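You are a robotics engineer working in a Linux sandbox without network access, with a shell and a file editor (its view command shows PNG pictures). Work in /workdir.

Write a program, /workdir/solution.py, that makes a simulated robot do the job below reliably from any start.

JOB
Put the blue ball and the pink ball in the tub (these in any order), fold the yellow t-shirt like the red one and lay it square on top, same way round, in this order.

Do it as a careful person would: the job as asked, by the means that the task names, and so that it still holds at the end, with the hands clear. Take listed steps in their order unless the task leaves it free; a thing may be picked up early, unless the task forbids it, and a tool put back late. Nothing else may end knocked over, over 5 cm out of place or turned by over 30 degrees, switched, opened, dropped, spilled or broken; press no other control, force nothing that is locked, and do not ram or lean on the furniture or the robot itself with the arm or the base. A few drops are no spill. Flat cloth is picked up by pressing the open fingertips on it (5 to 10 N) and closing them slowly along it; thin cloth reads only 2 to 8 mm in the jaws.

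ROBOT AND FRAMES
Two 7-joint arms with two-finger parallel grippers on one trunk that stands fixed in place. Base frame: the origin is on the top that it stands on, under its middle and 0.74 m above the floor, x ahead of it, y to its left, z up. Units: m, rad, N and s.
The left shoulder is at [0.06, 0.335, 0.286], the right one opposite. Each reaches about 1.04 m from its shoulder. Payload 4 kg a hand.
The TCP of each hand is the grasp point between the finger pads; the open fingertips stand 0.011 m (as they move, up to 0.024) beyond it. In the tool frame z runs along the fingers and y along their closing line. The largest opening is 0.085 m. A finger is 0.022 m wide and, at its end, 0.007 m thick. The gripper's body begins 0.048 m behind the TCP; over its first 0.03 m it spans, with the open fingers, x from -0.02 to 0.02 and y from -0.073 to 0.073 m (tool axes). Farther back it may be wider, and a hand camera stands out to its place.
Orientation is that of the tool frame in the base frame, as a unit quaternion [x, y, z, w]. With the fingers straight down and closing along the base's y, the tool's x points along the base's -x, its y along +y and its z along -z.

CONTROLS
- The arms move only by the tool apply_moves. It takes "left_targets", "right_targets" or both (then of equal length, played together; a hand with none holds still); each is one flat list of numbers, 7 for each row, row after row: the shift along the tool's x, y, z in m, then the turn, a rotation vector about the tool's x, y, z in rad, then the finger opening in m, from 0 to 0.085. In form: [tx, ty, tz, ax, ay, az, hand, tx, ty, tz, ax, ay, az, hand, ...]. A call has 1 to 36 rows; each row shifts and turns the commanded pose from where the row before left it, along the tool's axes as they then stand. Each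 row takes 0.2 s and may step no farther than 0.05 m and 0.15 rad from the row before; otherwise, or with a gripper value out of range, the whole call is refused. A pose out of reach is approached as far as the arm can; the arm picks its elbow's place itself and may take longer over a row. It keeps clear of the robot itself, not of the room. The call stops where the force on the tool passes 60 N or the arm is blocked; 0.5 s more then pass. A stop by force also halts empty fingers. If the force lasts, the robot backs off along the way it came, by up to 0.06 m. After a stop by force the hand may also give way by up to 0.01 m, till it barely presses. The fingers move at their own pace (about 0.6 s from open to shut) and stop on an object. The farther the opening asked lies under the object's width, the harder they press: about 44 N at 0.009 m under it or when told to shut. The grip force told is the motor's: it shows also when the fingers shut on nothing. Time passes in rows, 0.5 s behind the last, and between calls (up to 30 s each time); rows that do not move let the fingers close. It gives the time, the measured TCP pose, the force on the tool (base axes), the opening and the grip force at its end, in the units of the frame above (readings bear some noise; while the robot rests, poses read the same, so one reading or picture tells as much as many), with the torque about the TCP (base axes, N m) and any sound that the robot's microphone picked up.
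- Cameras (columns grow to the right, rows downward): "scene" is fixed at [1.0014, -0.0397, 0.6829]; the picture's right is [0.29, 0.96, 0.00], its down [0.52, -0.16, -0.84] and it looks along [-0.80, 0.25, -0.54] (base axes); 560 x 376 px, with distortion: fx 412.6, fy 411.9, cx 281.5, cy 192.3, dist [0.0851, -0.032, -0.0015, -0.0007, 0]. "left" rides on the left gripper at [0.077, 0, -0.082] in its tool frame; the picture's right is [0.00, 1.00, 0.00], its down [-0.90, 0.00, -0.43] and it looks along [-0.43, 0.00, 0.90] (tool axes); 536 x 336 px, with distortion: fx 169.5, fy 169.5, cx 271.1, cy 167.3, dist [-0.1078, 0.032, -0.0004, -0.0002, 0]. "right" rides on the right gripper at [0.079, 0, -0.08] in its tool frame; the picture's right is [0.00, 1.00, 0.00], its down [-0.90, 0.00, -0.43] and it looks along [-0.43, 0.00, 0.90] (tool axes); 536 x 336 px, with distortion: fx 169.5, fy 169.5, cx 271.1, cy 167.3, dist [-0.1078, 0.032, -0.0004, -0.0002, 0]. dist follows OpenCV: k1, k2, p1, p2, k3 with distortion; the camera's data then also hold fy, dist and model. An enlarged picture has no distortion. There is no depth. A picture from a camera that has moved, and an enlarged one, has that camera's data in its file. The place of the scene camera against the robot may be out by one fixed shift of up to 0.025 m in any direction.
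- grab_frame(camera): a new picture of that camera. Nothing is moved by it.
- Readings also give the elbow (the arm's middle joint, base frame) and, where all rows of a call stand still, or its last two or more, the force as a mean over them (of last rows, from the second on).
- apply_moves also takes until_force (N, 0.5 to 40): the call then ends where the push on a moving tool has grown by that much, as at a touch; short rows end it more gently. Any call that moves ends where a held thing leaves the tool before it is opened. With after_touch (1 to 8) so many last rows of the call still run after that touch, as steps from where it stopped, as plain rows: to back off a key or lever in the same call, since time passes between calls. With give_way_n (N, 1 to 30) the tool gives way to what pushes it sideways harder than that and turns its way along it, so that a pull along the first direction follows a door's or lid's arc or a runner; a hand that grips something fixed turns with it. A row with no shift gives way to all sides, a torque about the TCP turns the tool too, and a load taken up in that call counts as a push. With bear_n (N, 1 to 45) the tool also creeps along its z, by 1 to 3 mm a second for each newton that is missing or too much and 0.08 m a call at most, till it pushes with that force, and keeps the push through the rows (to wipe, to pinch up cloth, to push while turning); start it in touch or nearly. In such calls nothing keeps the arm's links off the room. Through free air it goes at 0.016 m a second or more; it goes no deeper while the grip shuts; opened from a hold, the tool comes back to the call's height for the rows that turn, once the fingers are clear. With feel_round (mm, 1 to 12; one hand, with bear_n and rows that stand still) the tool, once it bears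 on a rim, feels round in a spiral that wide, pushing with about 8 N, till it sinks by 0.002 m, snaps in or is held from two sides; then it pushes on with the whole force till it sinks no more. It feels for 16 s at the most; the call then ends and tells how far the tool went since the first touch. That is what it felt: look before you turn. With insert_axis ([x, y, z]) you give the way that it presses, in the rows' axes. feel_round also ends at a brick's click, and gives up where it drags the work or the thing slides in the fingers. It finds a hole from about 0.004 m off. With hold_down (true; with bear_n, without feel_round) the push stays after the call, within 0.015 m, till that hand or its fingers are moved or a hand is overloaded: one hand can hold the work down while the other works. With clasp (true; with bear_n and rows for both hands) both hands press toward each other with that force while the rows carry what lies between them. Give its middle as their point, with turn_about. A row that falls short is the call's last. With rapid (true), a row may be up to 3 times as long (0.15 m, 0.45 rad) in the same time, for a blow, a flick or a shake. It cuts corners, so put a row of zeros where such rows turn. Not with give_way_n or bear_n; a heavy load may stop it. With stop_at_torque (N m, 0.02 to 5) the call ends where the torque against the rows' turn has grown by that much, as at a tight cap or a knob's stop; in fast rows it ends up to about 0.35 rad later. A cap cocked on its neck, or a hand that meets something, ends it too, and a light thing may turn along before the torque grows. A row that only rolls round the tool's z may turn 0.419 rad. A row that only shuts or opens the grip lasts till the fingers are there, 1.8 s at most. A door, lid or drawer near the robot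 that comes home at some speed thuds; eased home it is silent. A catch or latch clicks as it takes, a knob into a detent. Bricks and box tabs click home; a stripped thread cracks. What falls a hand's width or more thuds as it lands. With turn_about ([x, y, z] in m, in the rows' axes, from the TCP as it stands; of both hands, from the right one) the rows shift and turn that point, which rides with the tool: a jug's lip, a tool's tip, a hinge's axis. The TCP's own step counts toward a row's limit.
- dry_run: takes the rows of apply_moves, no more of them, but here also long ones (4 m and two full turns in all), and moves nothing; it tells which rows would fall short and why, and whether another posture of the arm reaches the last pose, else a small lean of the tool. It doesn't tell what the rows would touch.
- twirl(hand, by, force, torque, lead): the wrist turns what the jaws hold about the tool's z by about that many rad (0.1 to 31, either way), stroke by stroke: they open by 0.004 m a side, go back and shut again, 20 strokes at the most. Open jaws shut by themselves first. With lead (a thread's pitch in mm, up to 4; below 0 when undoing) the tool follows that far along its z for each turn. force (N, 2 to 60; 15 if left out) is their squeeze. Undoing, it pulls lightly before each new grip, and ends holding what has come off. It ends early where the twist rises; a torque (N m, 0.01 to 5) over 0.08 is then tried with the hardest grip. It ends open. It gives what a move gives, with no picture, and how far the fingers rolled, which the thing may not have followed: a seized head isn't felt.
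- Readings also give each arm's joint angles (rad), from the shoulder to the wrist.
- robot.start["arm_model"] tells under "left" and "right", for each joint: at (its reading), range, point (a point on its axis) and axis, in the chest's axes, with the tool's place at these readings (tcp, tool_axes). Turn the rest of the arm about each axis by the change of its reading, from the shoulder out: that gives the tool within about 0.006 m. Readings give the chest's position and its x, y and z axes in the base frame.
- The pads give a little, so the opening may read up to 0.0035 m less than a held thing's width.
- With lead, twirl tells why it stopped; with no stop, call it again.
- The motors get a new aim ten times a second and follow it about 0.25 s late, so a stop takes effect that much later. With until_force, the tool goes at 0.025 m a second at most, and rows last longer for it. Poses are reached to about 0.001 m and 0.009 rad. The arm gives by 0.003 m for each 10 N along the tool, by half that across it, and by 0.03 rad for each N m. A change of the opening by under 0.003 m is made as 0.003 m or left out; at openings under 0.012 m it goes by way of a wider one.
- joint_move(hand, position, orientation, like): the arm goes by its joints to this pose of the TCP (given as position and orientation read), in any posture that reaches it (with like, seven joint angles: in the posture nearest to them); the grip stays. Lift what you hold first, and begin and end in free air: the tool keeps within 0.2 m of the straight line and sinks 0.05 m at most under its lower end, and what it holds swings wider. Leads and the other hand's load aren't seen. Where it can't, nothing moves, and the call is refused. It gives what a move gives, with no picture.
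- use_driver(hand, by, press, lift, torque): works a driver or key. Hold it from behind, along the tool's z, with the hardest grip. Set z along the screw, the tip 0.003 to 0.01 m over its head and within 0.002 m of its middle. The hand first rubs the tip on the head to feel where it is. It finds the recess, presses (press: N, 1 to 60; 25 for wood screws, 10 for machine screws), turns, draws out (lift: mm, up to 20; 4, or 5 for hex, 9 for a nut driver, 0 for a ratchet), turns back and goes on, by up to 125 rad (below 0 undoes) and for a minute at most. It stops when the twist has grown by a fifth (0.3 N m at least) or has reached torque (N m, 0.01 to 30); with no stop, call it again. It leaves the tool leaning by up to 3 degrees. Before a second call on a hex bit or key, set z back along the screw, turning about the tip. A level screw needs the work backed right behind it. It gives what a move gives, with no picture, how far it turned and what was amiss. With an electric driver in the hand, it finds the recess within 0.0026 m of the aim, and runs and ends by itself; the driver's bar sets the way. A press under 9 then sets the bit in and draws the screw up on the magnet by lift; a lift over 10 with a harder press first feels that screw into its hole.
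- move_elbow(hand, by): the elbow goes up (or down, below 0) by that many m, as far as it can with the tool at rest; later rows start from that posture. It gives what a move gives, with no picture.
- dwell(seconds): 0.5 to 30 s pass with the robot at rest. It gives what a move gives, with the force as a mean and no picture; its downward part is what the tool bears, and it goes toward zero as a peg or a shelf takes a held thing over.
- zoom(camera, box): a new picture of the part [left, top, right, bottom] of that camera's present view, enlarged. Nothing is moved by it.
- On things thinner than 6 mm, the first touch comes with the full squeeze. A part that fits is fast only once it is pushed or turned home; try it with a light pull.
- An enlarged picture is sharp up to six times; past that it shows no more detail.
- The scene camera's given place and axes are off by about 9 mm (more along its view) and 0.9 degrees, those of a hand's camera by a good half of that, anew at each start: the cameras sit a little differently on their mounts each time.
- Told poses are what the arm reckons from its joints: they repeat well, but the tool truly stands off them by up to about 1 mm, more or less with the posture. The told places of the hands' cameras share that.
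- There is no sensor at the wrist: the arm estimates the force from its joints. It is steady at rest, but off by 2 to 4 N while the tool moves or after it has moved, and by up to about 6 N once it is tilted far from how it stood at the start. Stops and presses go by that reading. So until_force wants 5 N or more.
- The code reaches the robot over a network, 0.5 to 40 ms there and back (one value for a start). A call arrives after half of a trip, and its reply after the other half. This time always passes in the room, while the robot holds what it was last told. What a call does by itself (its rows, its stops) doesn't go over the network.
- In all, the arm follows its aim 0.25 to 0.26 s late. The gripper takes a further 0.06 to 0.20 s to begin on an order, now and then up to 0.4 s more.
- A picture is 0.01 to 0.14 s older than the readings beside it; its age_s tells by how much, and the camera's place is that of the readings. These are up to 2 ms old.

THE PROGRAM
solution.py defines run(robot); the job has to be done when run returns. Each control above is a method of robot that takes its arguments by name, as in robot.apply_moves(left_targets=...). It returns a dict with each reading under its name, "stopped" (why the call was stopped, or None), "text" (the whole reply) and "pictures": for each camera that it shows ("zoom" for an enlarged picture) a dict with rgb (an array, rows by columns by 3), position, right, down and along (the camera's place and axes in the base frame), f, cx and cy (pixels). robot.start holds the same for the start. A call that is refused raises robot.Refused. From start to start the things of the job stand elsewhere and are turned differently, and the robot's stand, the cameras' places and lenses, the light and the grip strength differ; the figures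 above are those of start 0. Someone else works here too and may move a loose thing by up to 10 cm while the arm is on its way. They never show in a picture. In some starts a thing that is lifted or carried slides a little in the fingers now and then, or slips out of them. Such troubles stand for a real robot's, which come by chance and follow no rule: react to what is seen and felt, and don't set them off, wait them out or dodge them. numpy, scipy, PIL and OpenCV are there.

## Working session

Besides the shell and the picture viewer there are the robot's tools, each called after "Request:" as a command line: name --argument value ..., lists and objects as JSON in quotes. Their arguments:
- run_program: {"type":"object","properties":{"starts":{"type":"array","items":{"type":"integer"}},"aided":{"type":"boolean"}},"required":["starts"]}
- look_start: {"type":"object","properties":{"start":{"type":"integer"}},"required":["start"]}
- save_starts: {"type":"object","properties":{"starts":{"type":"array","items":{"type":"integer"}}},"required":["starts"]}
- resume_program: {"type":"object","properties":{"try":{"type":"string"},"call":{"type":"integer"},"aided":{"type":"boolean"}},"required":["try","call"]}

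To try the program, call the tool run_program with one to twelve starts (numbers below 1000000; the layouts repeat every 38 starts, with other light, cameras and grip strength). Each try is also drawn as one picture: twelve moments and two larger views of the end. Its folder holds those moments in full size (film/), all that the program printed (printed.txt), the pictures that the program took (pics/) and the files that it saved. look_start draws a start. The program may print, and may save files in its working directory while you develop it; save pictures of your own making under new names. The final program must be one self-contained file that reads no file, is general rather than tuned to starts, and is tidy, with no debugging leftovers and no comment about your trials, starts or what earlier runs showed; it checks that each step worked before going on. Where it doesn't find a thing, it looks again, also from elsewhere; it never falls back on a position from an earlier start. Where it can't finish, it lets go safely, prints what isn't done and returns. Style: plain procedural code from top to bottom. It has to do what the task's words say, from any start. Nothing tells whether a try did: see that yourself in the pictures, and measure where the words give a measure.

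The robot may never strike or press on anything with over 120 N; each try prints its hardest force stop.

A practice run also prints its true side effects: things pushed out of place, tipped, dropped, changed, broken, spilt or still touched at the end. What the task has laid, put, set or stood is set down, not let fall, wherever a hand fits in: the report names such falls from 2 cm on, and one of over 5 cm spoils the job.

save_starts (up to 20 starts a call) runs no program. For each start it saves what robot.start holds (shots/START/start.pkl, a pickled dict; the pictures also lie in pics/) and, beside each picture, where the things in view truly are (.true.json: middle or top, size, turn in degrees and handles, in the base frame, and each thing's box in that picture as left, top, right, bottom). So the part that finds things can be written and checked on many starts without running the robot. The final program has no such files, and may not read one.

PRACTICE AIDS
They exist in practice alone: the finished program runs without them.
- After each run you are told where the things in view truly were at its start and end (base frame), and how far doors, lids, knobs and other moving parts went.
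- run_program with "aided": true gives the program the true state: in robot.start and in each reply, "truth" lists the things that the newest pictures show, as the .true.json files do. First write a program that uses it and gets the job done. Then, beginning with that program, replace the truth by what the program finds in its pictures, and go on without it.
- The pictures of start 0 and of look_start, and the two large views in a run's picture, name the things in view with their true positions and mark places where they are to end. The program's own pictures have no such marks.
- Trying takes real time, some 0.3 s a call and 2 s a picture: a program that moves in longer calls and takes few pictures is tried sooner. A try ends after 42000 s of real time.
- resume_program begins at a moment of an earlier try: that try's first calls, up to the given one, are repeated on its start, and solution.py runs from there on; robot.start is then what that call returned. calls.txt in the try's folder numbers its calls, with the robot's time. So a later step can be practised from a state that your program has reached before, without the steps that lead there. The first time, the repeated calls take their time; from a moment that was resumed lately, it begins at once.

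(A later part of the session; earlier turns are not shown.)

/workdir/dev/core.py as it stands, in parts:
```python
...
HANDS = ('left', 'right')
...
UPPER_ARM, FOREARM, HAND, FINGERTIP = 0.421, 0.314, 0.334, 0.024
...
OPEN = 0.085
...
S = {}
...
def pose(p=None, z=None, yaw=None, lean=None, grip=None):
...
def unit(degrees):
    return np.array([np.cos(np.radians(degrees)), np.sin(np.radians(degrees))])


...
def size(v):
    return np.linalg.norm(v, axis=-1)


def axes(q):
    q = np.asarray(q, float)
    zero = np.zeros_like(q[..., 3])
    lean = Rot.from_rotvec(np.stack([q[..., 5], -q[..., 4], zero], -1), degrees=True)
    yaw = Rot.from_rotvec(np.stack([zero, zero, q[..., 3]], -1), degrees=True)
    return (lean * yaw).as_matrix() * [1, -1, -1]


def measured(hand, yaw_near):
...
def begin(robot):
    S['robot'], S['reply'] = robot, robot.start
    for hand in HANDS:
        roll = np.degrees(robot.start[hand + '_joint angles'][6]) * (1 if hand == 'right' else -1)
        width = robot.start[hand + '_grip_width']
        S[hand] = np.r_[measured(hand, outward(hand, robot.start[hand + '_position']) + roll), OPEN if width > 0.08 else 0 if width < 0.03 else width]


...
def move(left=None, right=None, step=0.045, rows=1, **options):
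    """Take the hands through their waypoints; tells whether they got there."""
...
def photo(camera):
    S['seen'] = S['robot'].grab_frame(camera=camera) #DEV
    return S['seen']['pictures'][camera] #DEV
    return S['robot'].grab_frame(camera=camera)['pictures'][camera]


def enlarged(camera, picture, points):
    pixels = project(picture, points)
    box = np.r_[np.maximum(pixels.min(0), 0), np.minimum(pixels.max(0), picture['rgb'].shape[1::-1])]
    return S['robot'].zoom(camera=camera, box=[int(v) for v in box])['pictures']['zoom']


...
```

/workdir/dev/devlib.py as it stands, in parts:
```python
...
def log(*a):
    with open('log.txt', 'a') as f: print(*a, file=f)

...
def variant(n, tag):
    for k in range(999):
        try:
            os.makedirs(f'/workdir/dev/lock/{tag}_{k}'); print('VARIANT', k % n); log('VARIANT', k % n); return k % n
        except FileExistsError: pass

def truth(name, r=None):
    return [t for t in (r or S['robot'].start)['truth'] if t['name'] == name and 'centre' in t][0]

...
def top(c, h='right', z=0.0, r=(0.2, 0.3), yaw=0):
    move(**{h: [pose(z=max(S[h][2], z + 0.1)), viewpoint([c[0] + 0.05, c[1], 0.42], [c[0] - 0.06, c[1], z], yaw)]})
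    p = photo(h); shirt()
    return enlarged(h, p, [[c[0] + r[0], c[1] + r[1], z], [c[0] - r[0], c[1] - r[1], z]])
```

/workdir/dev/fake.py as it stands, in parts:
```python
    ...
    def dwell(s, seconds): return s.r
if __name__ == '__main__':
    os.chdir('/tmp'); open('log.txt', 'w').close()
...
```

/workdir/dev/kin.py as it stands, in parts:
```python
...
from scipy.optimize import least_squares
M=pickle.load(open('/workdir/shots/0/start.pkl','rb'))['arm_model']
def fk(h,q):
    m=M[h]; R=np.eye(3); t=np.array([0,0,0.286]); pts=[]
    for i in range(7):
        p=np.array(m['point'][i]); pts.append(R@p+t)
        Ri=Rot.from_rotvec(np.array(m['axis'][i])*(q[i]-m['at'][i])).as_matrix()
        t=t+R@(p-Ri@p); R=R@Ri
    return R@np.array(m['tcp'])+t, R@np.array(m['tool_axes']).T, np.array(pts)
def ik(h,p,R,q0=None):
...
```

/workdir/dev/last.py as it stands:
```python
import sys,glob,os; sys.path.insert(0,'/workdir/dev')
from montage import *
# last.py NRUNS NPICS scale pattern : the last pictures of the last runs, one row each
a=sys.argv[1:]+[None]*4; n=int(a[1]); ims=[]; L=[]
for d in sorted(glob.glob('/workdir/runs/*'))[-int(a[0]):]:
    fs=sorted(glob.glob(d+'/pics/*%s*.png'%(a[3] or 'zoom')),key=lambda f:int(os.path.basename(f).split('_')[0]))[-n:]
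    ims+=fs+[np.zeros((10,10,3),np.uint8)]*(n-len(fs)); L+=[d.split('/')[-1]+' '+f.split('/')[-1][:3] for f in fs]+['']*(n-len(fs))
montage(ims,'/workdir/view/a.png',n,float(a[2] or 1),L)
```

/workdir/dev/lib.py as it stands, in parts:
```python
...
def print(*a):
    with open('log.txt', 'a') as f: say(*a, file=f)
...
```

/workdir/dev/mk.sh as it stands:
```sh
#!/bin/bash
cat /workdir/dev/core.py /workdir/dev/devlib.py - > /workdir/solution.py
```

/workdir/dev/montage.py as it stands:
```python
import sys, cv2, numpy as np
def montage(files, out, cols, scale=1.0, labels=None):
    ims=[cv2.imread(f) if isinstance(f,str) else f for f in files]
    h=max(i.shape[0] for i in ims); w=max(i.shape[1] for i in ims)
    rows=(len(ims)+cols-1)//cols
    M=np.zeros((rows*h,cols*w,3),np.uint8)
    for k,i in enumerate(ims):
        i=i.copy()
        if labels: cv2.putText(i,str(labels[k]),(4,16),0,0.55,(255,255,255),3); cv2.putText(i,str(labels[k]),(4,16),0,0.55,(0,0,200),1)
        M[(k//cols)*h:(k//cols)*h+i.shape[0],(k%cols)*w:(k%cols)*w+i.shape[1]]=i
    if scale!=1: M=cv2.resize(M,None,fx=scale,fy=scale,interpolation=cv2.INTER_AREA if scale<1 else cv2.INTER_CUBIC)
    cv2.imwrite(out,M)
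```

```bash
cd /workdir; cat runs/021_start25/log.txt | cut -c1-220; python3 dev/last.py 1 4 0.9
```

```text
[t=101.8 n=10 real -0s strain 0.000@34] 
     L [0.33, -0.035, 0.15] yaw 0 lean [-8.0, -1.0] err [1.0, 1.0, 1.0] w=0.05 F=[-1.4, -0.1, 0.1] q7=50 elb [0.03, 0.02, -0.0]
     R [0.18, -0.035, 0.15] yaw 0 lean [15.0, 1.0] err [0.0, 1.0, -0.0] w=0.0497 F=[-0.8, 1.6, 2.5] q7=-93 elb [-0.02, 0.0, 0.0]
[t=104.5 n=7 real 21s strain 0.000@34] 
     L [0.324, -0.035, 0.003] yaw 0 lean [-12.0, 0.0] err [2.0, 0.0, 3.0] w=0.0059 F=[-0.3, -0.8, 5.5] q7=48 elb [0.03, 0.03, 0.0]
     R [0.176, -0.035, 0.003] yaw 0 lean [18.0, 0.0] err [1.0, 2.0, 3.0] w=0.0056 F=[0.4, 1.8, 9.7] q7=-107 elb [-0.07, 0.0, -0.01]
[t=111.0 n=25 real 80s strain 0.000@34] 
     L [0.226, 0.604, 0.31] yaw 101 lean [-6.0, -1.0] err [0.0, 1.0, 0.0] w=0.0053 F=[1.1, 0.1, 0.1] q7=43 elb [0.02, -0.01, -0.0]
     R [0.254, 0.456, 0.31] yaw 101 lean [14.0, 31.0] err [4.0, -2.0, 3.0] w=0.0053 F=[-0.3, -0.3, 0.3] q7=21 elb [0.0, -0.0, 0.01]
SHIRT [0.24, 0.534, 0.225] [[0.215, 0.658, 0.116], [0.285, 0.445, 0.126], [0.244, 0.531, 0.176], [0.241, 0.555, 0.174]] neck [0.21, 0.527, 0.122] open 0.13 top 0.335
[t=115.8 n=17 real 59s strain 0.001@23] 
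     L [0.319, 0.662, 0.075] yaw 101 lean [-5.0, -1.0] err [-0.0, -0.0, 0.0] w=0.0053 F=[-1.3, -0.4, 1.3] q7=32 elb [0.07, -0.06, -0.01]
     R [0.347, 0.514, 0.075] yaw 101 lean [11.0, 35.0] err [4.0, 0.0, 3.0] w=0.0049 F=[-0.9, 0.8, 1.1] q7=30 elb [0.01, -0.0, 0.01]
[t=118.2 n=5 real 16s strain 0.000@10] 
     L [0.319, 0.662, 0.16] yaw 101 lean [-5.0, -1.0] err [-0.0, 0.0, 0.0] w=0.0353 F=[-0.3, -0.7, -0.5] q7=35 elb [0.06, -0.05, -0.01]
     R [0.367, 0.464, 0.16] yaw 101 lean [10.0, 32.0] err [3.0, -1.0, 4.0] w=0.0347 F=[-0.1, 1.5, 1.9] q7=33 elb [0.01, -0.01, 0.01]
[t=123.2 n=21 real 3s strain 0.000@0] 
     R [0.33, -0.1, 0.25] yaw 30 lean [3.0, 10.0] err [0.0, -1.0, -0.0] w=0.0347 F=[-1.4, 1.2, 1.0] q7=1 elb [-0.0, -0.0, -0.0]
[t=126.7 n=15 real 2s strain 0.000@0] 
     L [0.178, 0.539, 0.304] yaw 20 lean [7.0, 9.0] err [-1.0, 0.0, -1.0] w=0.0353 F=[0.9, 0.0, -0.5] q7=-23 elb [-0.1, 0.07, -0.01]
SHIRT [0.278, 0.576, 0.03] [[0.173, 0.693, 0.006], [0.234, 0.47, 0.014], [0.248, 0.561, 0.029], [0.238, 0.593, 0.031]] neck [0.171, 0.556, 0.043] open 0.31 top 0.071
   ELBOW left [-0.1   0.07 -0.01] [-0.07  0.05 -0.  ] 1.2 [-0.0007  0.0002 -0.0011]
[t=130.2 n=9 real 6s strain 0.000@0] 
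     L [0.206, 0.563, 0.047] yaw 11 lean [-22.0, -4.0] err [-1.0, -0.0, -0.0] w=0.0851 F=[-0.4, -0.1, 1.0] q7=-34 elb [0.04, -0.04, -0.01]
[t=133.1 n=12 real 16s strain 0.000@0] 
     L [0.078, 0.538, 0.047] yaw 11 lean [-22.0, -4.0] err [-5.0, -1.0, -10.0] w=0.0851 F=[0.1, 0.0, -0.4] q7=-42 elb [0.06, -0.02, -0.01]
[t=135.2 n=7 real 1s strain 0.005@0] 
     L [0.138, 0.539, 0.304] yaw 20 lean [7.0, 9.0] err [1.0, 0.0, -0.0] w=0.0851 F=[-1.0, -1.3, -1.4] q7=-42 elb [-0.08, 0.03, -0.0]
SHIRT [0.278, 0.576, 0.03] [[0.173, 0.693, 0.005], [0.234, 0.47, 0.014], [0.248, 0.561, 0.028], [0.238, 0.593, 0.031]] neck [0.17, 0.557, 0.043] open 0.31 top 0.071
```

View /workdir/view/a.png

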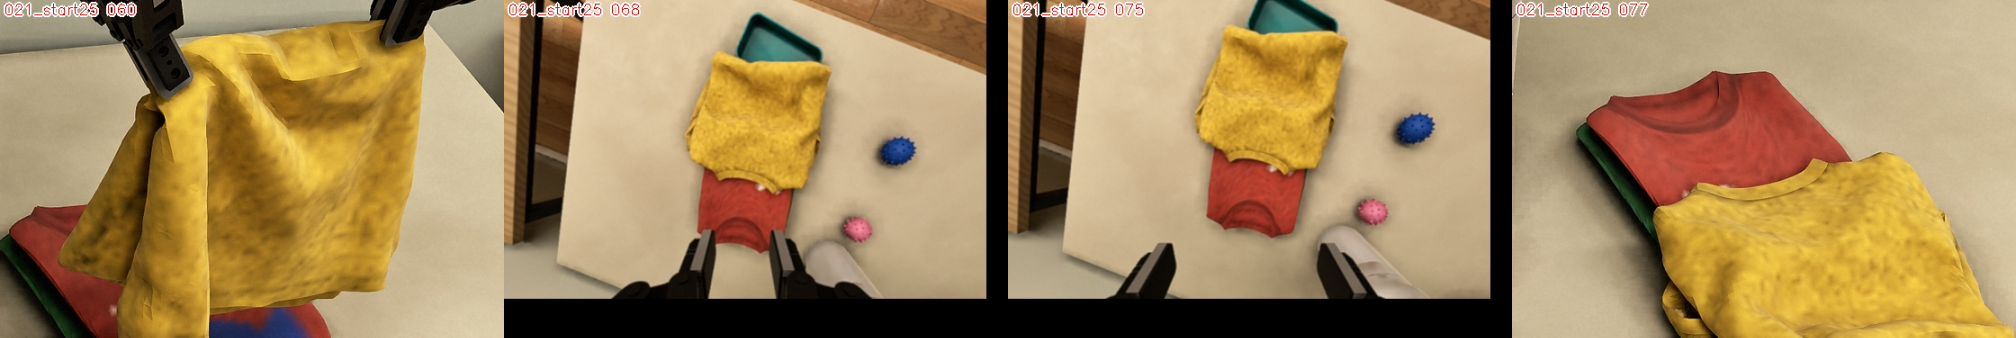

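```bash
cd /workdir; tail -14 runs/021_start25/calls.txt; cat > /tmp/body.py <<'E'
def settle():
    for h in HANDS: S[h][:6] = measured(h, S[h][3])

def run(robot):
    begin(robot)
    c, a = np.array([0.127, 0.548]), 11; ax = unit(a)
    l = -ax * 15
    p = np.array([0.21, 0.563])
    move(left=[pose(p, 0.1, yaw=11, grip=OPEN, lean=l), pose(z=0.05, lean=l)], step=[0.045, 0.02])
    for k in range(3):
        move(left=pose(lean=l), rows=5, bear_n=5); settle(); log(S['left'])
    move(left=pose(p - ax * 0.148, lean=l), step=0.015, bear_n=5); settle(); log(S['left'])
    top(c + [0.02, 0], 'left', 0.05, (0.17, 0.2), 20)
    enlarged('scene', photo('scene'), [[c[0], c[1] - 0.2, 0.15], [c[0] + 0.1, c[1] + 0.2, 0.0]])
    # twist
    l = (0, 0)
    move(left=[pose(c + [0, 0.02], 0.1, yaw=11, grip=OPEN, lean=(0, -12)), pose(z=0.05, lean=(0, -12))], step=[0.045, 0.02])
    move(left=pose(lean=(0, -12)), rows=10, bear_n=5); settle(); log(S['left'])
    move(left=pose(yaw=31, lean=(0, -12)), rows=6, bear_n=5); settle(); log(S['left'])
    top(c + [0.02, 0], 'left', 0.05, (0.17, 0.2), 20)
E
dev/mk.sh < /tmp/body.py
```

```text
41 115.8 s apply_moves
42 118.2 s apply_moves
43 123.2 s apply_moves
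44 126.7 s apply_moves
45 126.7 s grab_frame
46 126.7 s zoom
47 127.9 s move_elbow
48 130.2 s apply_moves
49 133.1 s apply_moves
50 135.2 s apply_moves
51 135.2 s grab_frame
52 135.3 s zoom
53 135.3 s grab_frame
54 135.3 s zoom
```

Request:
resume_program --try "runs/021_start25" --call 46 --aided true

```text
start 25: the program ran to its end; ended at 148 s after 17 calls; force stops 0; side effects: none; picture: runs/022_start25/film.png
truly, at the start (base frame, m): blue ball middle [0.311, 0.327, 0.024], turned 6.0 degrees; tub top [0.38, 0.583, 0.004], turned 82.0 degrees; pink ball middle [0.336, 0.225, 0.024], turned -5.0 degrees; yellow t-shirt middle [0.276, -0.096, 0.029], its own corners (two of the hem, then the upper outer ends) [[0.345, -0.065, 0.002], [0.314, -0.058, 0.001], [0.224, -0.13, 0.001], [0.357, -0.026, 0.002]], the middle of its top edge [0.344, -0.114, 0.036], 22% lying open; tub middle [0.38, 0.583, 0.015], turned 82.0 degrees; folded red t-shirt middle [0.127, 0.548, 0.031], turned 101.0 degrees; folded green t-shirt middle [0.116, 0.536, 0.01], turned 99.0 degrees
truly, at the end (base frame, m): blue ball middle [0.311, 0.327, 0.024], turned 6.0 degrees; tub top [0.38, 0.583, 0.004], turned 82.0 degrees; pink ball middle [0.155, 0.318, 0.024], turned 172.0 degrees; yellow t-shirt middle [0.271, 0.574, 0.028], its own corners (two of the hem, then the upper outer ends) [[0.172, 0.696, 0.003], [0.23, 0.47, 0.01], [0.245, 0.56, 0.023], [0.234, 0.592, 0.022]], the middle of its top edge [0.147, 0.554, 0.043], 33% lying open; folded red t-shirt middle [0.121, 0.546, 0.031], turned 104.0 degrees; folded green t-shirt middle [0.111, 0.534, 0.01], turned 101.0 degrees; tub middle [0.38, 0.583, 0.015], turned 82.0 degrees
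```

```bash
cd /workdir; cat runs/022_start25/log.txt | cut -c1-220; python3 dev/top.py - zoom 66 0.05 -0.05 0.45 0.35 0.8
```

```text
   ELBOW left [-0.1   0.07 -0.01] [-0.07  0.05 -0.  ] 1.2 [ 0.0005 -0.0004  0.0005]
[t=130.0 n=8 real -0s strain 0.000@0] 
     L [0.21, 0.563, 0.05] yaw 11 lean [-15.0, -3.0] err [0.0, -0.0, -0.0] w=0.0851 F=[-0.5, -0.2, 0.9] q7=-41 elb [0.04, -0.04, -0.01]
[t=131.5 n=5 real 20s strain 0.000@0] 
     L [0.21, 0.563, 0.05] yaw 11 lean [-15.0, -3.0] err [-2.0, -1.0, -7.0] w=0.0851 F=[0.4, 0.0, 0.9] q7=-41 elb [0.04, -0.03, -0.01]
[  0.20824832   0.56212533   0.04270523  11.34071469 -14.61109522
  -2.83611404   0.085     ]
[t=133.0 n=5 real 29s strain 0.000@0] 
     L [0.208, 0.562, 0.043] yaw 11 lean [-15.0, -3.0] err [-1.0, -0.0, -5.0] w=0.0851 F=[-0.4, 0.3, 2.2] q7=-41 elb [0.04, -0.03, -0.01]
[  0.20744832   0.56202533   0.03800523  11.34071469 -14.61109522
  -2.83611404   0.085     ]
[t=134.5 n=5 real 30s strain 0.000@0] 
     L [0.207, 0.562, 0.038] yaw 11 lean [-15.0, -3.0] err [-1.0, 0.0, -2.0] w=0.0851 F=[0.6, -0.2, 3.9] q7=-41 elb [0.04, -0.04, -0.01]
[  0.20595317   0.56227801   0.03600641  11.34071469 -14.59962241
  -2.95040961   0.085     ]
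[t=137.0 n=10 real 36s strain 0.030@0] 
     L [0.065, 0.535, 0.036] yaw 11 lean [-15.0, -3.0] err [-0.0, 1.0, -2.0] w=0.0851 F=[0.2, -0.7, -0.1] q7=-54 elb [0.05, -0.02, -0.01]
[  0.06439865   0.53556383   0.03434288  11.23704814 -14.98041944
  -2.74460177   0.085     ]
[t=139.2 n=7 real 2s strain 0.030@0] 
     L [0.138, 0.539, 0.304] yaw 20 lean [7.0, 9.0] err [-0.0, -0.0, -0.0] w=0.0851 F=[-0.4, 0.3, -1.8] q7=-46 elb [-0.06, 0.02, -0.0]
SHIRT [0.272, 0.574, 0.029] [[0.172, 0.693, 0.005], [0.233, 0.47, 0.014], [0.248, 0.56, 0.026], [0.238, 0.592, 0.027]] neck [0.15, 0.552, 0.043] open 0.33 top 0.066
[t=141.3 n=8 real 4s strain 0.000@0] 
     L [0.127, 0.568, 0.05] yaw 11 lean [0.0, -12.0] err [-1.0, -1.0, -1.0] w=0.0851 F=[-0.5, -1.6, 0.9] q7=-87 elb [0.05, -0.01, -0.01]
[t=143.8 n=10 real 6s strain 0.000@0] 
     L [0.127, 0.568, 0.05] yaw 11 lean [0.0, -12.0] err [-0.0, -3.0, -12.0] w=0.0851 F=[-1.0, -0.8, 0.7] q7=-88 elb [0.05, -0.0, -0.01]
   SHORT
[  0.12689399   0.5651029    0.03782623  10.73316357  -0.25495799
 -12.01766635   0.085     ]
[t=145.5 n=6 real 17s strain 0.000@0] 
     L [0.127, 0.565, 0.038] yaw 31 lean [0.0, -12.0] err [0.0, -1.0, -3.0] w=0.0851 F=[1.1, 0.0, 2.6] q7=-73 elb [0.06, -0.01, -0.01]
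[  0.12727831   0.56444278   0.03501755  30.78304988  -0.05216254
 -11.92029496   0.085     ]
[t=147.6 n=7 real 8s strain 0.000@0] 
     L [0.138, 0.539, 0.304] yaw 20 lean [7.0, 9.0] err [-1.0, 0.0, -1.0] w=0.0851 F=[-0.4, -0.8, -0.4] q7=-40 elb [-0.09, 0.04, -0.01]
SHIRT [0.271, 0.574, 0.028] [[0.172, 0.696, 0.003], [0.23, 0.47, 0.01], [0.245, 0.56, 0.023], [0.234, 0.592, 0.022]] neck [0.147, 0.554, 0.043] open 0.33 top 0.066
```

View /workdir/view/a.png

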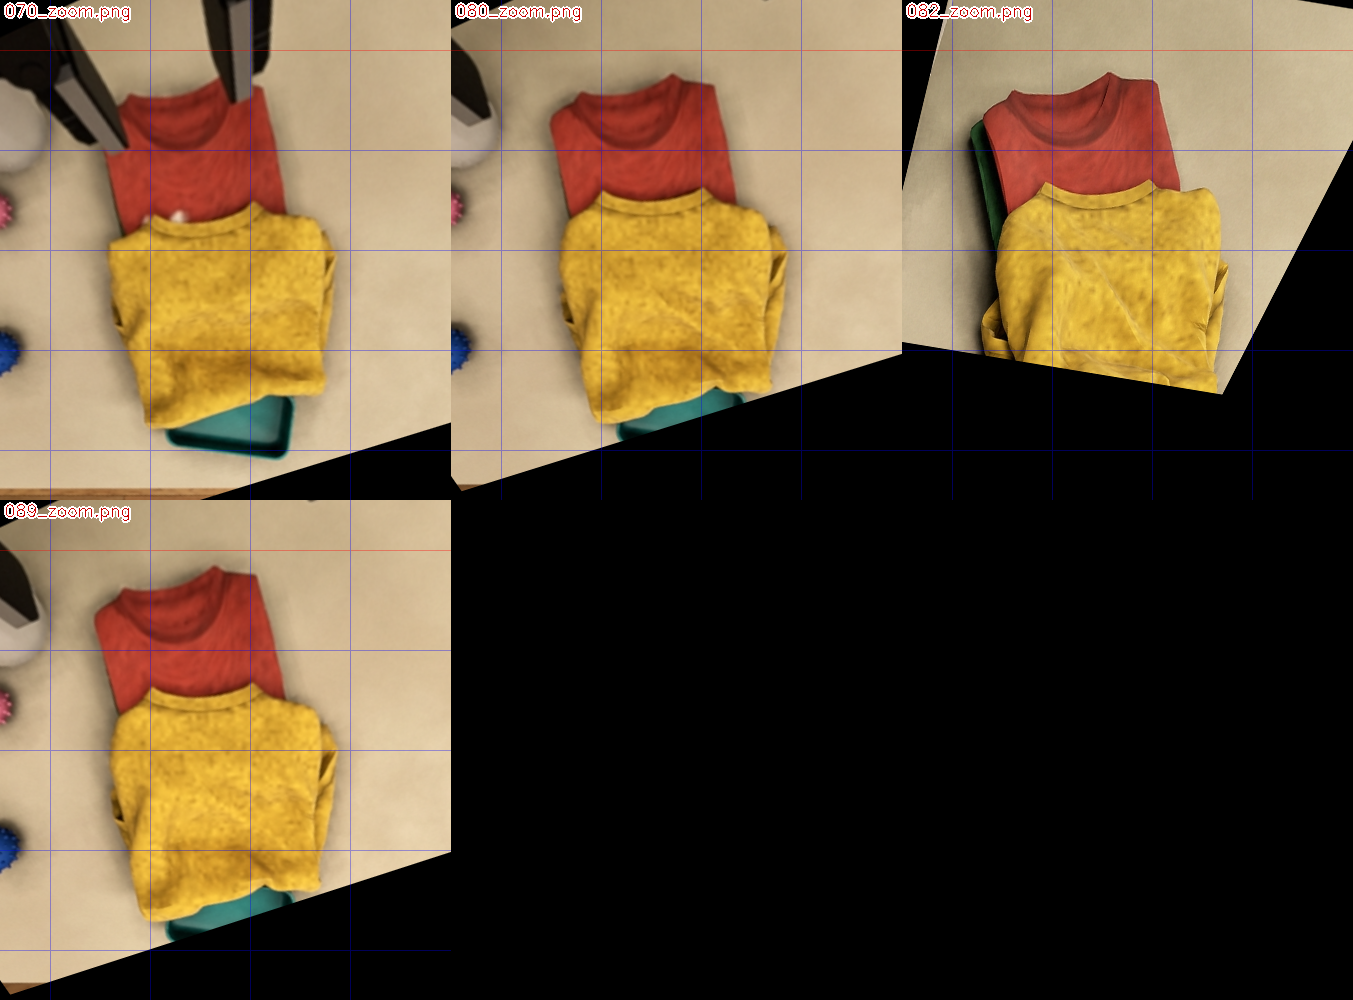

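```bash
cd /workdir; cat > /tmp/body.py <<'E'
def settle():
    for h in HANDS: S[h][:6] = measured(h, S[h][3])

def pile():
    for n in ('folded red t-shirt', 'folded green t-shirt', 'tub'):
        try: t = truth(n, S['seen']); log('   ', n, t['centre'], t['yaw'])
        except IndexError: pass

def run(robot):
    begin(robot)
    c, a = np.array([0.127, 0.548]), 11; ax = unit(a)
    l = -ax * 10
    p = np.array([0.225, 0.567])
    move(left=[pose(p, 0.1, yaw=11, grip=OPEN, lean=l), pose(z=0.038, lean=l)], step=[0.045, 0.02])
    move(left=pose(lean=l), rows=5, bear_n=14); settle(); log(S['left'])
    move(left=pose(p - ax * 0.07, lean=l), step=0.01, bear_n=14); settle(); log(S['left'])
    top(c + [0.04, 0], 'left', 0.05, (0.2, 0.2), 20); pile()
    l = -unit(101) * 15
    p = c - ax * 0.07
    move(left=[pose(p, 0.1, yaw=101, grip=OPEN, lean=l), pose(z=0.036, lean=l)], step=[0.045, 0.02])
    move(left=pose(lean=l), rows=5, bear_n=14); settle(); log(S['left'])
    move(left=pose(p + [-0.03, 0.08], yaw=121, lean=l), step=0.01, bear_n=14); settle(); log(S['left'])
    top(c + [0.02, 0.04], 'left', 0.05, (0.22, 0.2), 20); pile()
E
dev/mk.sh < /tmp/body.py
```

```text
(no output)
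```

Request:
resume_program --try "runs/021_start25" --call 46 --aided true

```text
start 25: the program ran to its end; ended at 150 s after 14 calls; force stops 0; side effects: ld pile was pushed out of place; picture: runs/023_start25/film.png
truly, at the start (base frame, m): blue ball middle [0.311, 0.327, 0.024], turned 6.0 degrees; tub top [0.38, 0.583, 0.004], turned 82.0 degrees; pink ball middle [0.336, 0.225, 0.024], turned -5.0 degrees; yellow t-shirt middle [0.276, -0.096, 0.029], its own corners (two of the hem, then the upper outer ends) [[0.345, -0.065, 0.002], [0.314, -0.058, 0.001], [0.224, -0.13, 0.001], [0.357, -0.026, 0.002]], the middle of its top edge [0.344, -0.114, 0.036], 22% lying open; tub middle [0.38, 0.583, 0.015], turned 82.0 degrees; folded red t-shirt middle [0.127, 0.548, 0.031], turned 101.0 degrees; folded green t-shirt middle [0.116, 0.536, 0.01], turned 99.0 degrees
truly, at the end (base frame, m): blue ball middle [0.311, 0.327, 0.024], turned 6.0 degrees; tub top [0.38, 0.583, 0.004], turned 82.0 degrees; pink ball middle [0.155, 0.318, 0.024], turned 172.0 degrees; yellow t-shirt middle [0.217, 0.572, 0.016], its own corners (two of the hem, then the upper outer ends) [[0.122, 0.705, 0.002], [0.153, 0.463, 0.001], [0.18, 0.56, 0.009], [0.169, 0.589, 0.006]], the middle of its top edge [0.104, 0.562, 0.044], 36% lying open; folded red t-shirt middle [0.022, 0.614, 0.031], turned 116.0 degrees; folded green t-shirt middle [0.015, 0.609, 0.01], turned 114.0 degrees; tub middle [0.38, 0.583, 0.015], turned 82.0 degrees
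```

```bash
cd /workdir; cat $(ls -d runs/* | tail -1)/log.txt | cut -c1-220; python3 dev/top.py - zoom 66 0.05 -0.1 0.45 0.35 0.8
```

```text
   ELBOW left [-0.1   0.07 -0.01] [-0.07  0.05 -0.  ] 1.2 [ 0.0002  0.0001 -0.0002]
[t=130.2 n=9 real -0s strain 0.000@0] 
     L [0.225, 0.567, 0.038] yaw 11 lean [-10.0, -2.0] err [-0.0, -0.0, 1.0] w=0.0851 F=[-0.5, -0.6, 1.5] q7=-46 elb [0.04, -0.04, -0.0]
[t=131.7 n=5 real 17s strain 0.000@0] 
     L [0.225, 0.567, 0.038] yaw 11 lean [-10.0, -2.0] err [-1.0, -0.0, -5.0] w=0.0858 F=[0.7, -1.0, 13.9] q7=-47 elb [0.04, -0.03, -0.01]
[ 0.22448602  0.56687935  0.03344903 10.94062539 -9.62940301 -1.72881482
  0.085     ]
[t=133.6 n=7 real 23s strain 0.000@0] 
     L [0.156, 0.554, 0.033] yaw 11 lean [-10.0, -2.0] err [1.0, 1.0, -0.0] w=0.0858 F=[2.8, 0.1, 9.5] q7=-54 elb [0.04, -0.03, -0.0]
[ 0.15743295  0.55448379  0.03344097 10.94062539 -9.51575177 -1.71797635
  0.085     ]
[t=135.5 n=7 real 8s strain 0.000@0] 
     L [0.158, 0.539, 0.304] yaw 20 lean [7.0, 9.0] err [-1.0, 0.0, -3.0] w=0.0851 F=[-0.5, -1.0, -1.7] q7=-35 elb [-0.07, 0.04, -0.0]
SHIRT [0.219, 0.564, 0.023] [[0.112, 0.686, 0.005], [0.166, 0.459, 0.009], [0.185, 0.55, 0.023], [0.176, 0.58, 0.026]] neck [0.106, 0.545, 0.043] open 0.34 top 0.063
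    folded red t-shirt [0.06, 0.537, 0.031] 101.0
    folded green t-shirt [0.05, 0.525, 0.01] 99.0
    tub [0.38, 0.583, 0.015] 82.0
[t=140.1 n=20 real 5s strain 0.000@0] 
     L [0.058, 0.535, 0.036] yaw 101 lean [3.0, -15.0] err [-2.0, -2.0, -2.0] w=0.0851 F=[-0.1, -1.2, 1.3] q7=-24 elb [0.09, 0.01, -0.02]
[t=141.6 n=5 real 10s strain 0.000@0] 
     L [0.058, 0.535, 0.036] yaw 101 lean [3.0, -15.0] err [-2.0, -3.0, -10.0] w=0.0858 F=[0.3, 1.4, 10.6] q7=-26 elb [0.08, 0.02, -0.02]
[ 5.65505359e-02  5.31429615e-01  2.56353153e-02  1.01291135e+02
  2.77901857e+00 -1.49040241e+01  8.50000000e-02]
[t=143.9 n=9 real 18s strain 0.000@0] 
     L [0.028, 0.615, 0.026] yaw 121 lean [3.0, -15.0] err [3.0, -6.0, -3.0] w=0.0847 F=[4.3, -9.8, 23.3] q7=-12 elb [0.11, 0.01, -0.02]
[ 3.16863464e-02  6.08897154e-01  2.24785777e-02  1.20252278e+02
  3.34591847e+00 -1.42463967e+01  8.50000000e-02]
   ELBOW left [ 0.11  0.01 -0.02] [ 0.05  0.   -0.01] 1.3 [0.0004 0.0002 0.0001]
[t=150.0 n=21 real 17s strain 0.000@0] 
     L [0.138, 0.579, 0.304] yaw 20 lean [7.0, 9.0] err [2.0, 5.0, -9.0] w=0.0851 F=[-0.8, 0.2, -1.2] q7=-54 elb [-0.03, 0.02, 0.0]
SHIRT [0.217, 0.572, 0.016] [[0.122, 0.705, 0.002], [0.153, 0.463, 0.001], [0.18, 0.56, 0.009], [0.169, 0.589, 0.006]] neck [0.104, 0.562, 0.044] open 0.36 top 0.051
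    folded red t-shirt [0.022, 0.614, 0.031] 116.0
    folded green t-shirt [0.015, 0.609, 0.01] 114.0
    tub [0.38, 0.583, 0.015] 82.0
```

View /workdir/view/a.png

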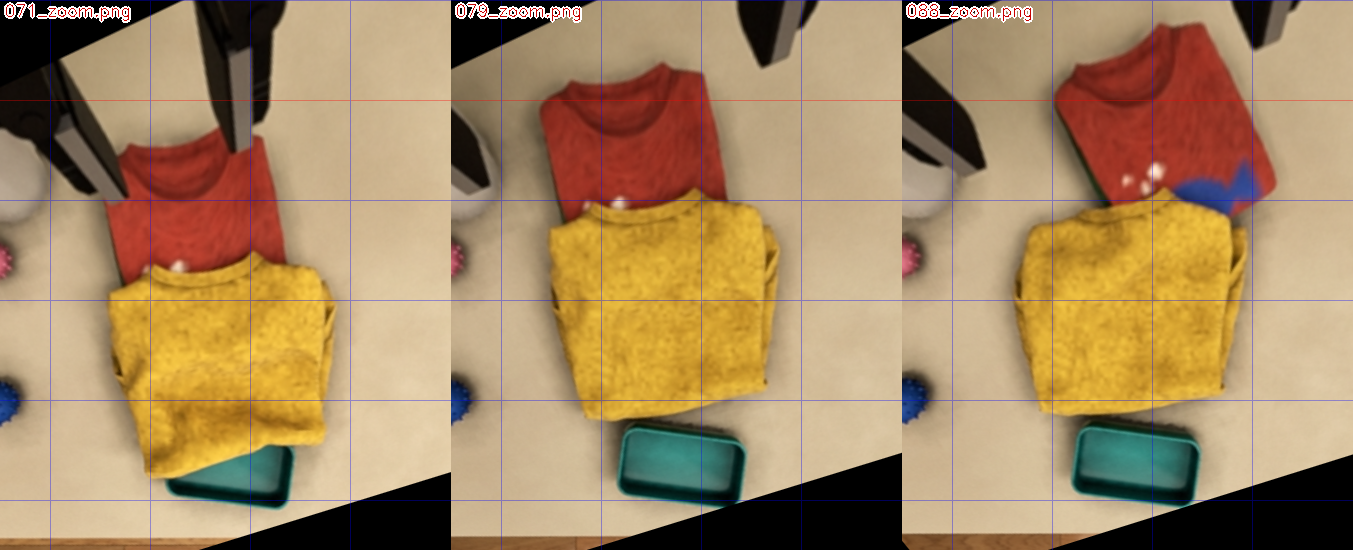

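```bash
cd /workdir; cat > dev/ikm.py <<'E'
import sys,pickle,glob; sys.path.insert(0,'/workdir/dev')
from core import *
st=pickle.load(open('/workdir/shots/25/start.pkl','rb')); M=st['arm_model']
def fk(h,q):
    m=M[h]; R=np.eye(3); t=np.array([0,0,0.286]); A=[];P=[]
    for i in range(7):
        a=np.array(m['axis'][i]); p=np.array(m['point'][i]); A.append(R@a); P.append(R@p+t)
        Ri=Rot.from_rotvec(a/size(a)*(q[i]-m['at'][i])).as_matrix()
        t=t+R@(p-Ri@p); R=R@Ri
    x=R@m['tcp']+t; A=np.array(A);P=np.array(P)
    return x,R@np.array(m['tool_axes']).T,np.r_[np.cross(A,x-P).T,A.T],P
def follow(h,q,path,W=np.ones(7),k=0,rest=None,n=2):
    q=np.array(q,float)
    at=np.arange(len(path)); path=np.stack([np.interp(np.arange(0,len(path)-0.99,1/n),at,c) for c in path.T],1)
    T=axes(path); X=path[:,:3]-FINGERTIP*T[:,:,2]
    for x,R in zip(X,T):
        for it in range(2):
            p,Q,J,_=fk(h,q); e=np.r_[x-p,Rot.from_matrix(R@Q.T).as_rotvec()]
            Ji=(J*W).T@np.linalg.inv((J*W)@J.T+1e-5*np.eye(6))
            q+=Ji@e
            if k and it==0: q+=k*(np.eye(7)-Ji@J)@(rest-q)
    return q
if __name__=='__main__':
    for f in sorted(glob.glob('/workdir/runs/*/calls.pkl')):
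        for part,j0,j1,el,stop in pickle.load(open(f,'rb')):
            for h,P in part.items():
                if size(np.subtract(j1[h],j0[h]))<0.5: continue
                q=follow(h,j0[h],P); print(f[14:17],h[0],len(P),np.round(q-j1[h],2),np.round(fk(h,q)[3][3]-el[h],3), np.round(j1[h],1))
E
python3 dev/ikm.py
```

```text
021 l 11 [-0.17  0.05 -0.28 -0.01  0.17  0.01 -0.16] [ 0.034  0.024 -0.009] [ 0.7  0.5 -0.2  1.6 -0.   1.1 -0.9]
021 r 11 [-0.04  0.   -0.05 -0.01  0.01  0.01 -0.01] [0.003 0.001 0.   ] [ 1.8  0.2  0.4  2.2  0.3  0.7 -1.6]
021 r 8 [-0.    0.01 -0.01 -0.   -0.    0.    0.01] [ 0.     0.003 -0.002] [ 1.8  0.6  0.4  2.4  0.4  0.2 -1.9]
021 l 26 [ 0.01  0.    0.    0.    0.   -0.   -0.  ] [ 0.001 -0.     0.001] [-0.4  0.1  0.6  1.7  0.   1.4 -0.8]
021 r 26 [ 0.    0.01 -0.02 -0.01  0.02  0.01 -0.  ] [ 0.001  0.002 -0.003] [1.4 0.8 0.  0.7 0.1 1.1 0.4]
021 l 18 [ 0.01  0.    0.01 -0.   -0.01  0.    0.01] [ 0.002 -0.001 -0.001] [-0.5  0.6  0.6  1.8 -0.3  0.9 -0.6]
021 r 18 [ 0.01 -0.    0.02  0.01 -0.02 -0.01  0.01] [-0.003  0.001  0.   ] [ 1.2  1.2 -0.   0.6  0.   0.6  0.5]
021 r 22 [ 0.03  0.01  0.02 -0.01  0.01  0.01 -0.01] [0.002 0.001 0.   ] [ 0.7  0.   0.2  2.  -0.2  1.   0. ]
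021 l 16 [ 0.  0. -0. -0.  0.  0. -0.] [0.    0.001 0.   ] [-0.3 -0.4  0.5  2.1  0.2  1.2  0.4]
021 l 10 [-0. -0. -0. -0.  0. -0.  0.] [-0.001  0.     0.   ] [-0.5  0.6  0.3  2.1  0.1  0.8  0.6]
021 l 13 [ 0.02 -0.03  0.01 -0.02 -0.01  0.05  0.  ] [-0.005 -0.011  0.007] [-0.7  0.5  0.4  2.4  0.2  0.5  0.7]
021 l 8 [-0.02  0.   -0.01  0.   -0.   -0.    0.  ] [ 0.002 -0.002  0.   ] [-0.8 -0.4  0.3  2.1  0.1  1.2  0.7]
022 l 9 [ 0.   -0.    0.   -0.   -0.   -0.    0.01] [-0. -0.  0.] [-0.5  0.5  0.4  2.2 -0.   0.7  0.7]
022 l 11 [ 0.   -0.01  0.01  0.   -0.01  0.01  0.02] [-0.002 -0.002  0.002] [-0.9  0.5  0.4  2.5  0.1  0.3  0.9]
022 l 8 [-0. -0.  0.  0. -0. -0.  0.] [ 0.001 -0.001 -0.   ] [-0.9 -0.4  0.2  2.1  0.   1.2  0.8]
022 l 9 [ 0.01 -0.    0.02  0.   -0.02  0.    0.02] [ 0.002 -0.002  0.   ] [-1.1  0.5  0.4  2.3 -0.3  0.7  1.5]
022 l 8 [ 0.01 -0.   -0.   -0.    0.01  0.   -0.01] [-0.001  0.001 -0.   ] [-0.7 -0.4  0.4  2.1  0.1  1.2  0.7]
023 l 10 [ 0.    0.    0.   -0.   -0.01 -0.    0.01] [ 0.001  0.001 -0.001] [-0.6  0.5  0.4  2.2 -0.1  0.6  0.8]
023 l 8 [-0.02 -0.01 -0.01 -0.   -0.01 -0.    0.01] [-0.001 -0.004 -0.001] [-0.7 -0.4  0.3  2.1  0.1  1.2  0.6]
023 l 21 [ 0.02 -0.01  0.02  0.   -0.02  0.    0.03] [ 0.003 -0.004  0.002] [-1.2  0.5  0.6  2.4 -0.5  0.6  0.4]
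023 l 22 [-0.   -0.04  0.01 -0.   -0.01  0.02  0.02] [-0.006 -0.012 -0.004] [-1.1 -0.2  0.2  2.  -0.   1.2  0.9]
```

```bash
cd /workdir; python3 - <<'E'
import sys,glob; sys.path.insert(0,'dev')
from montage import *
ks=[1,2,5,7,10,14,17,19,20,22,23,26,31,33,36,37]
montage([glob.glob(f'shots/{k}/pics/*scene.png')[0] for k in ks],'view/a.png',4,0.8,[str(k) for k in ks])
E
```

```text
(no output)
```

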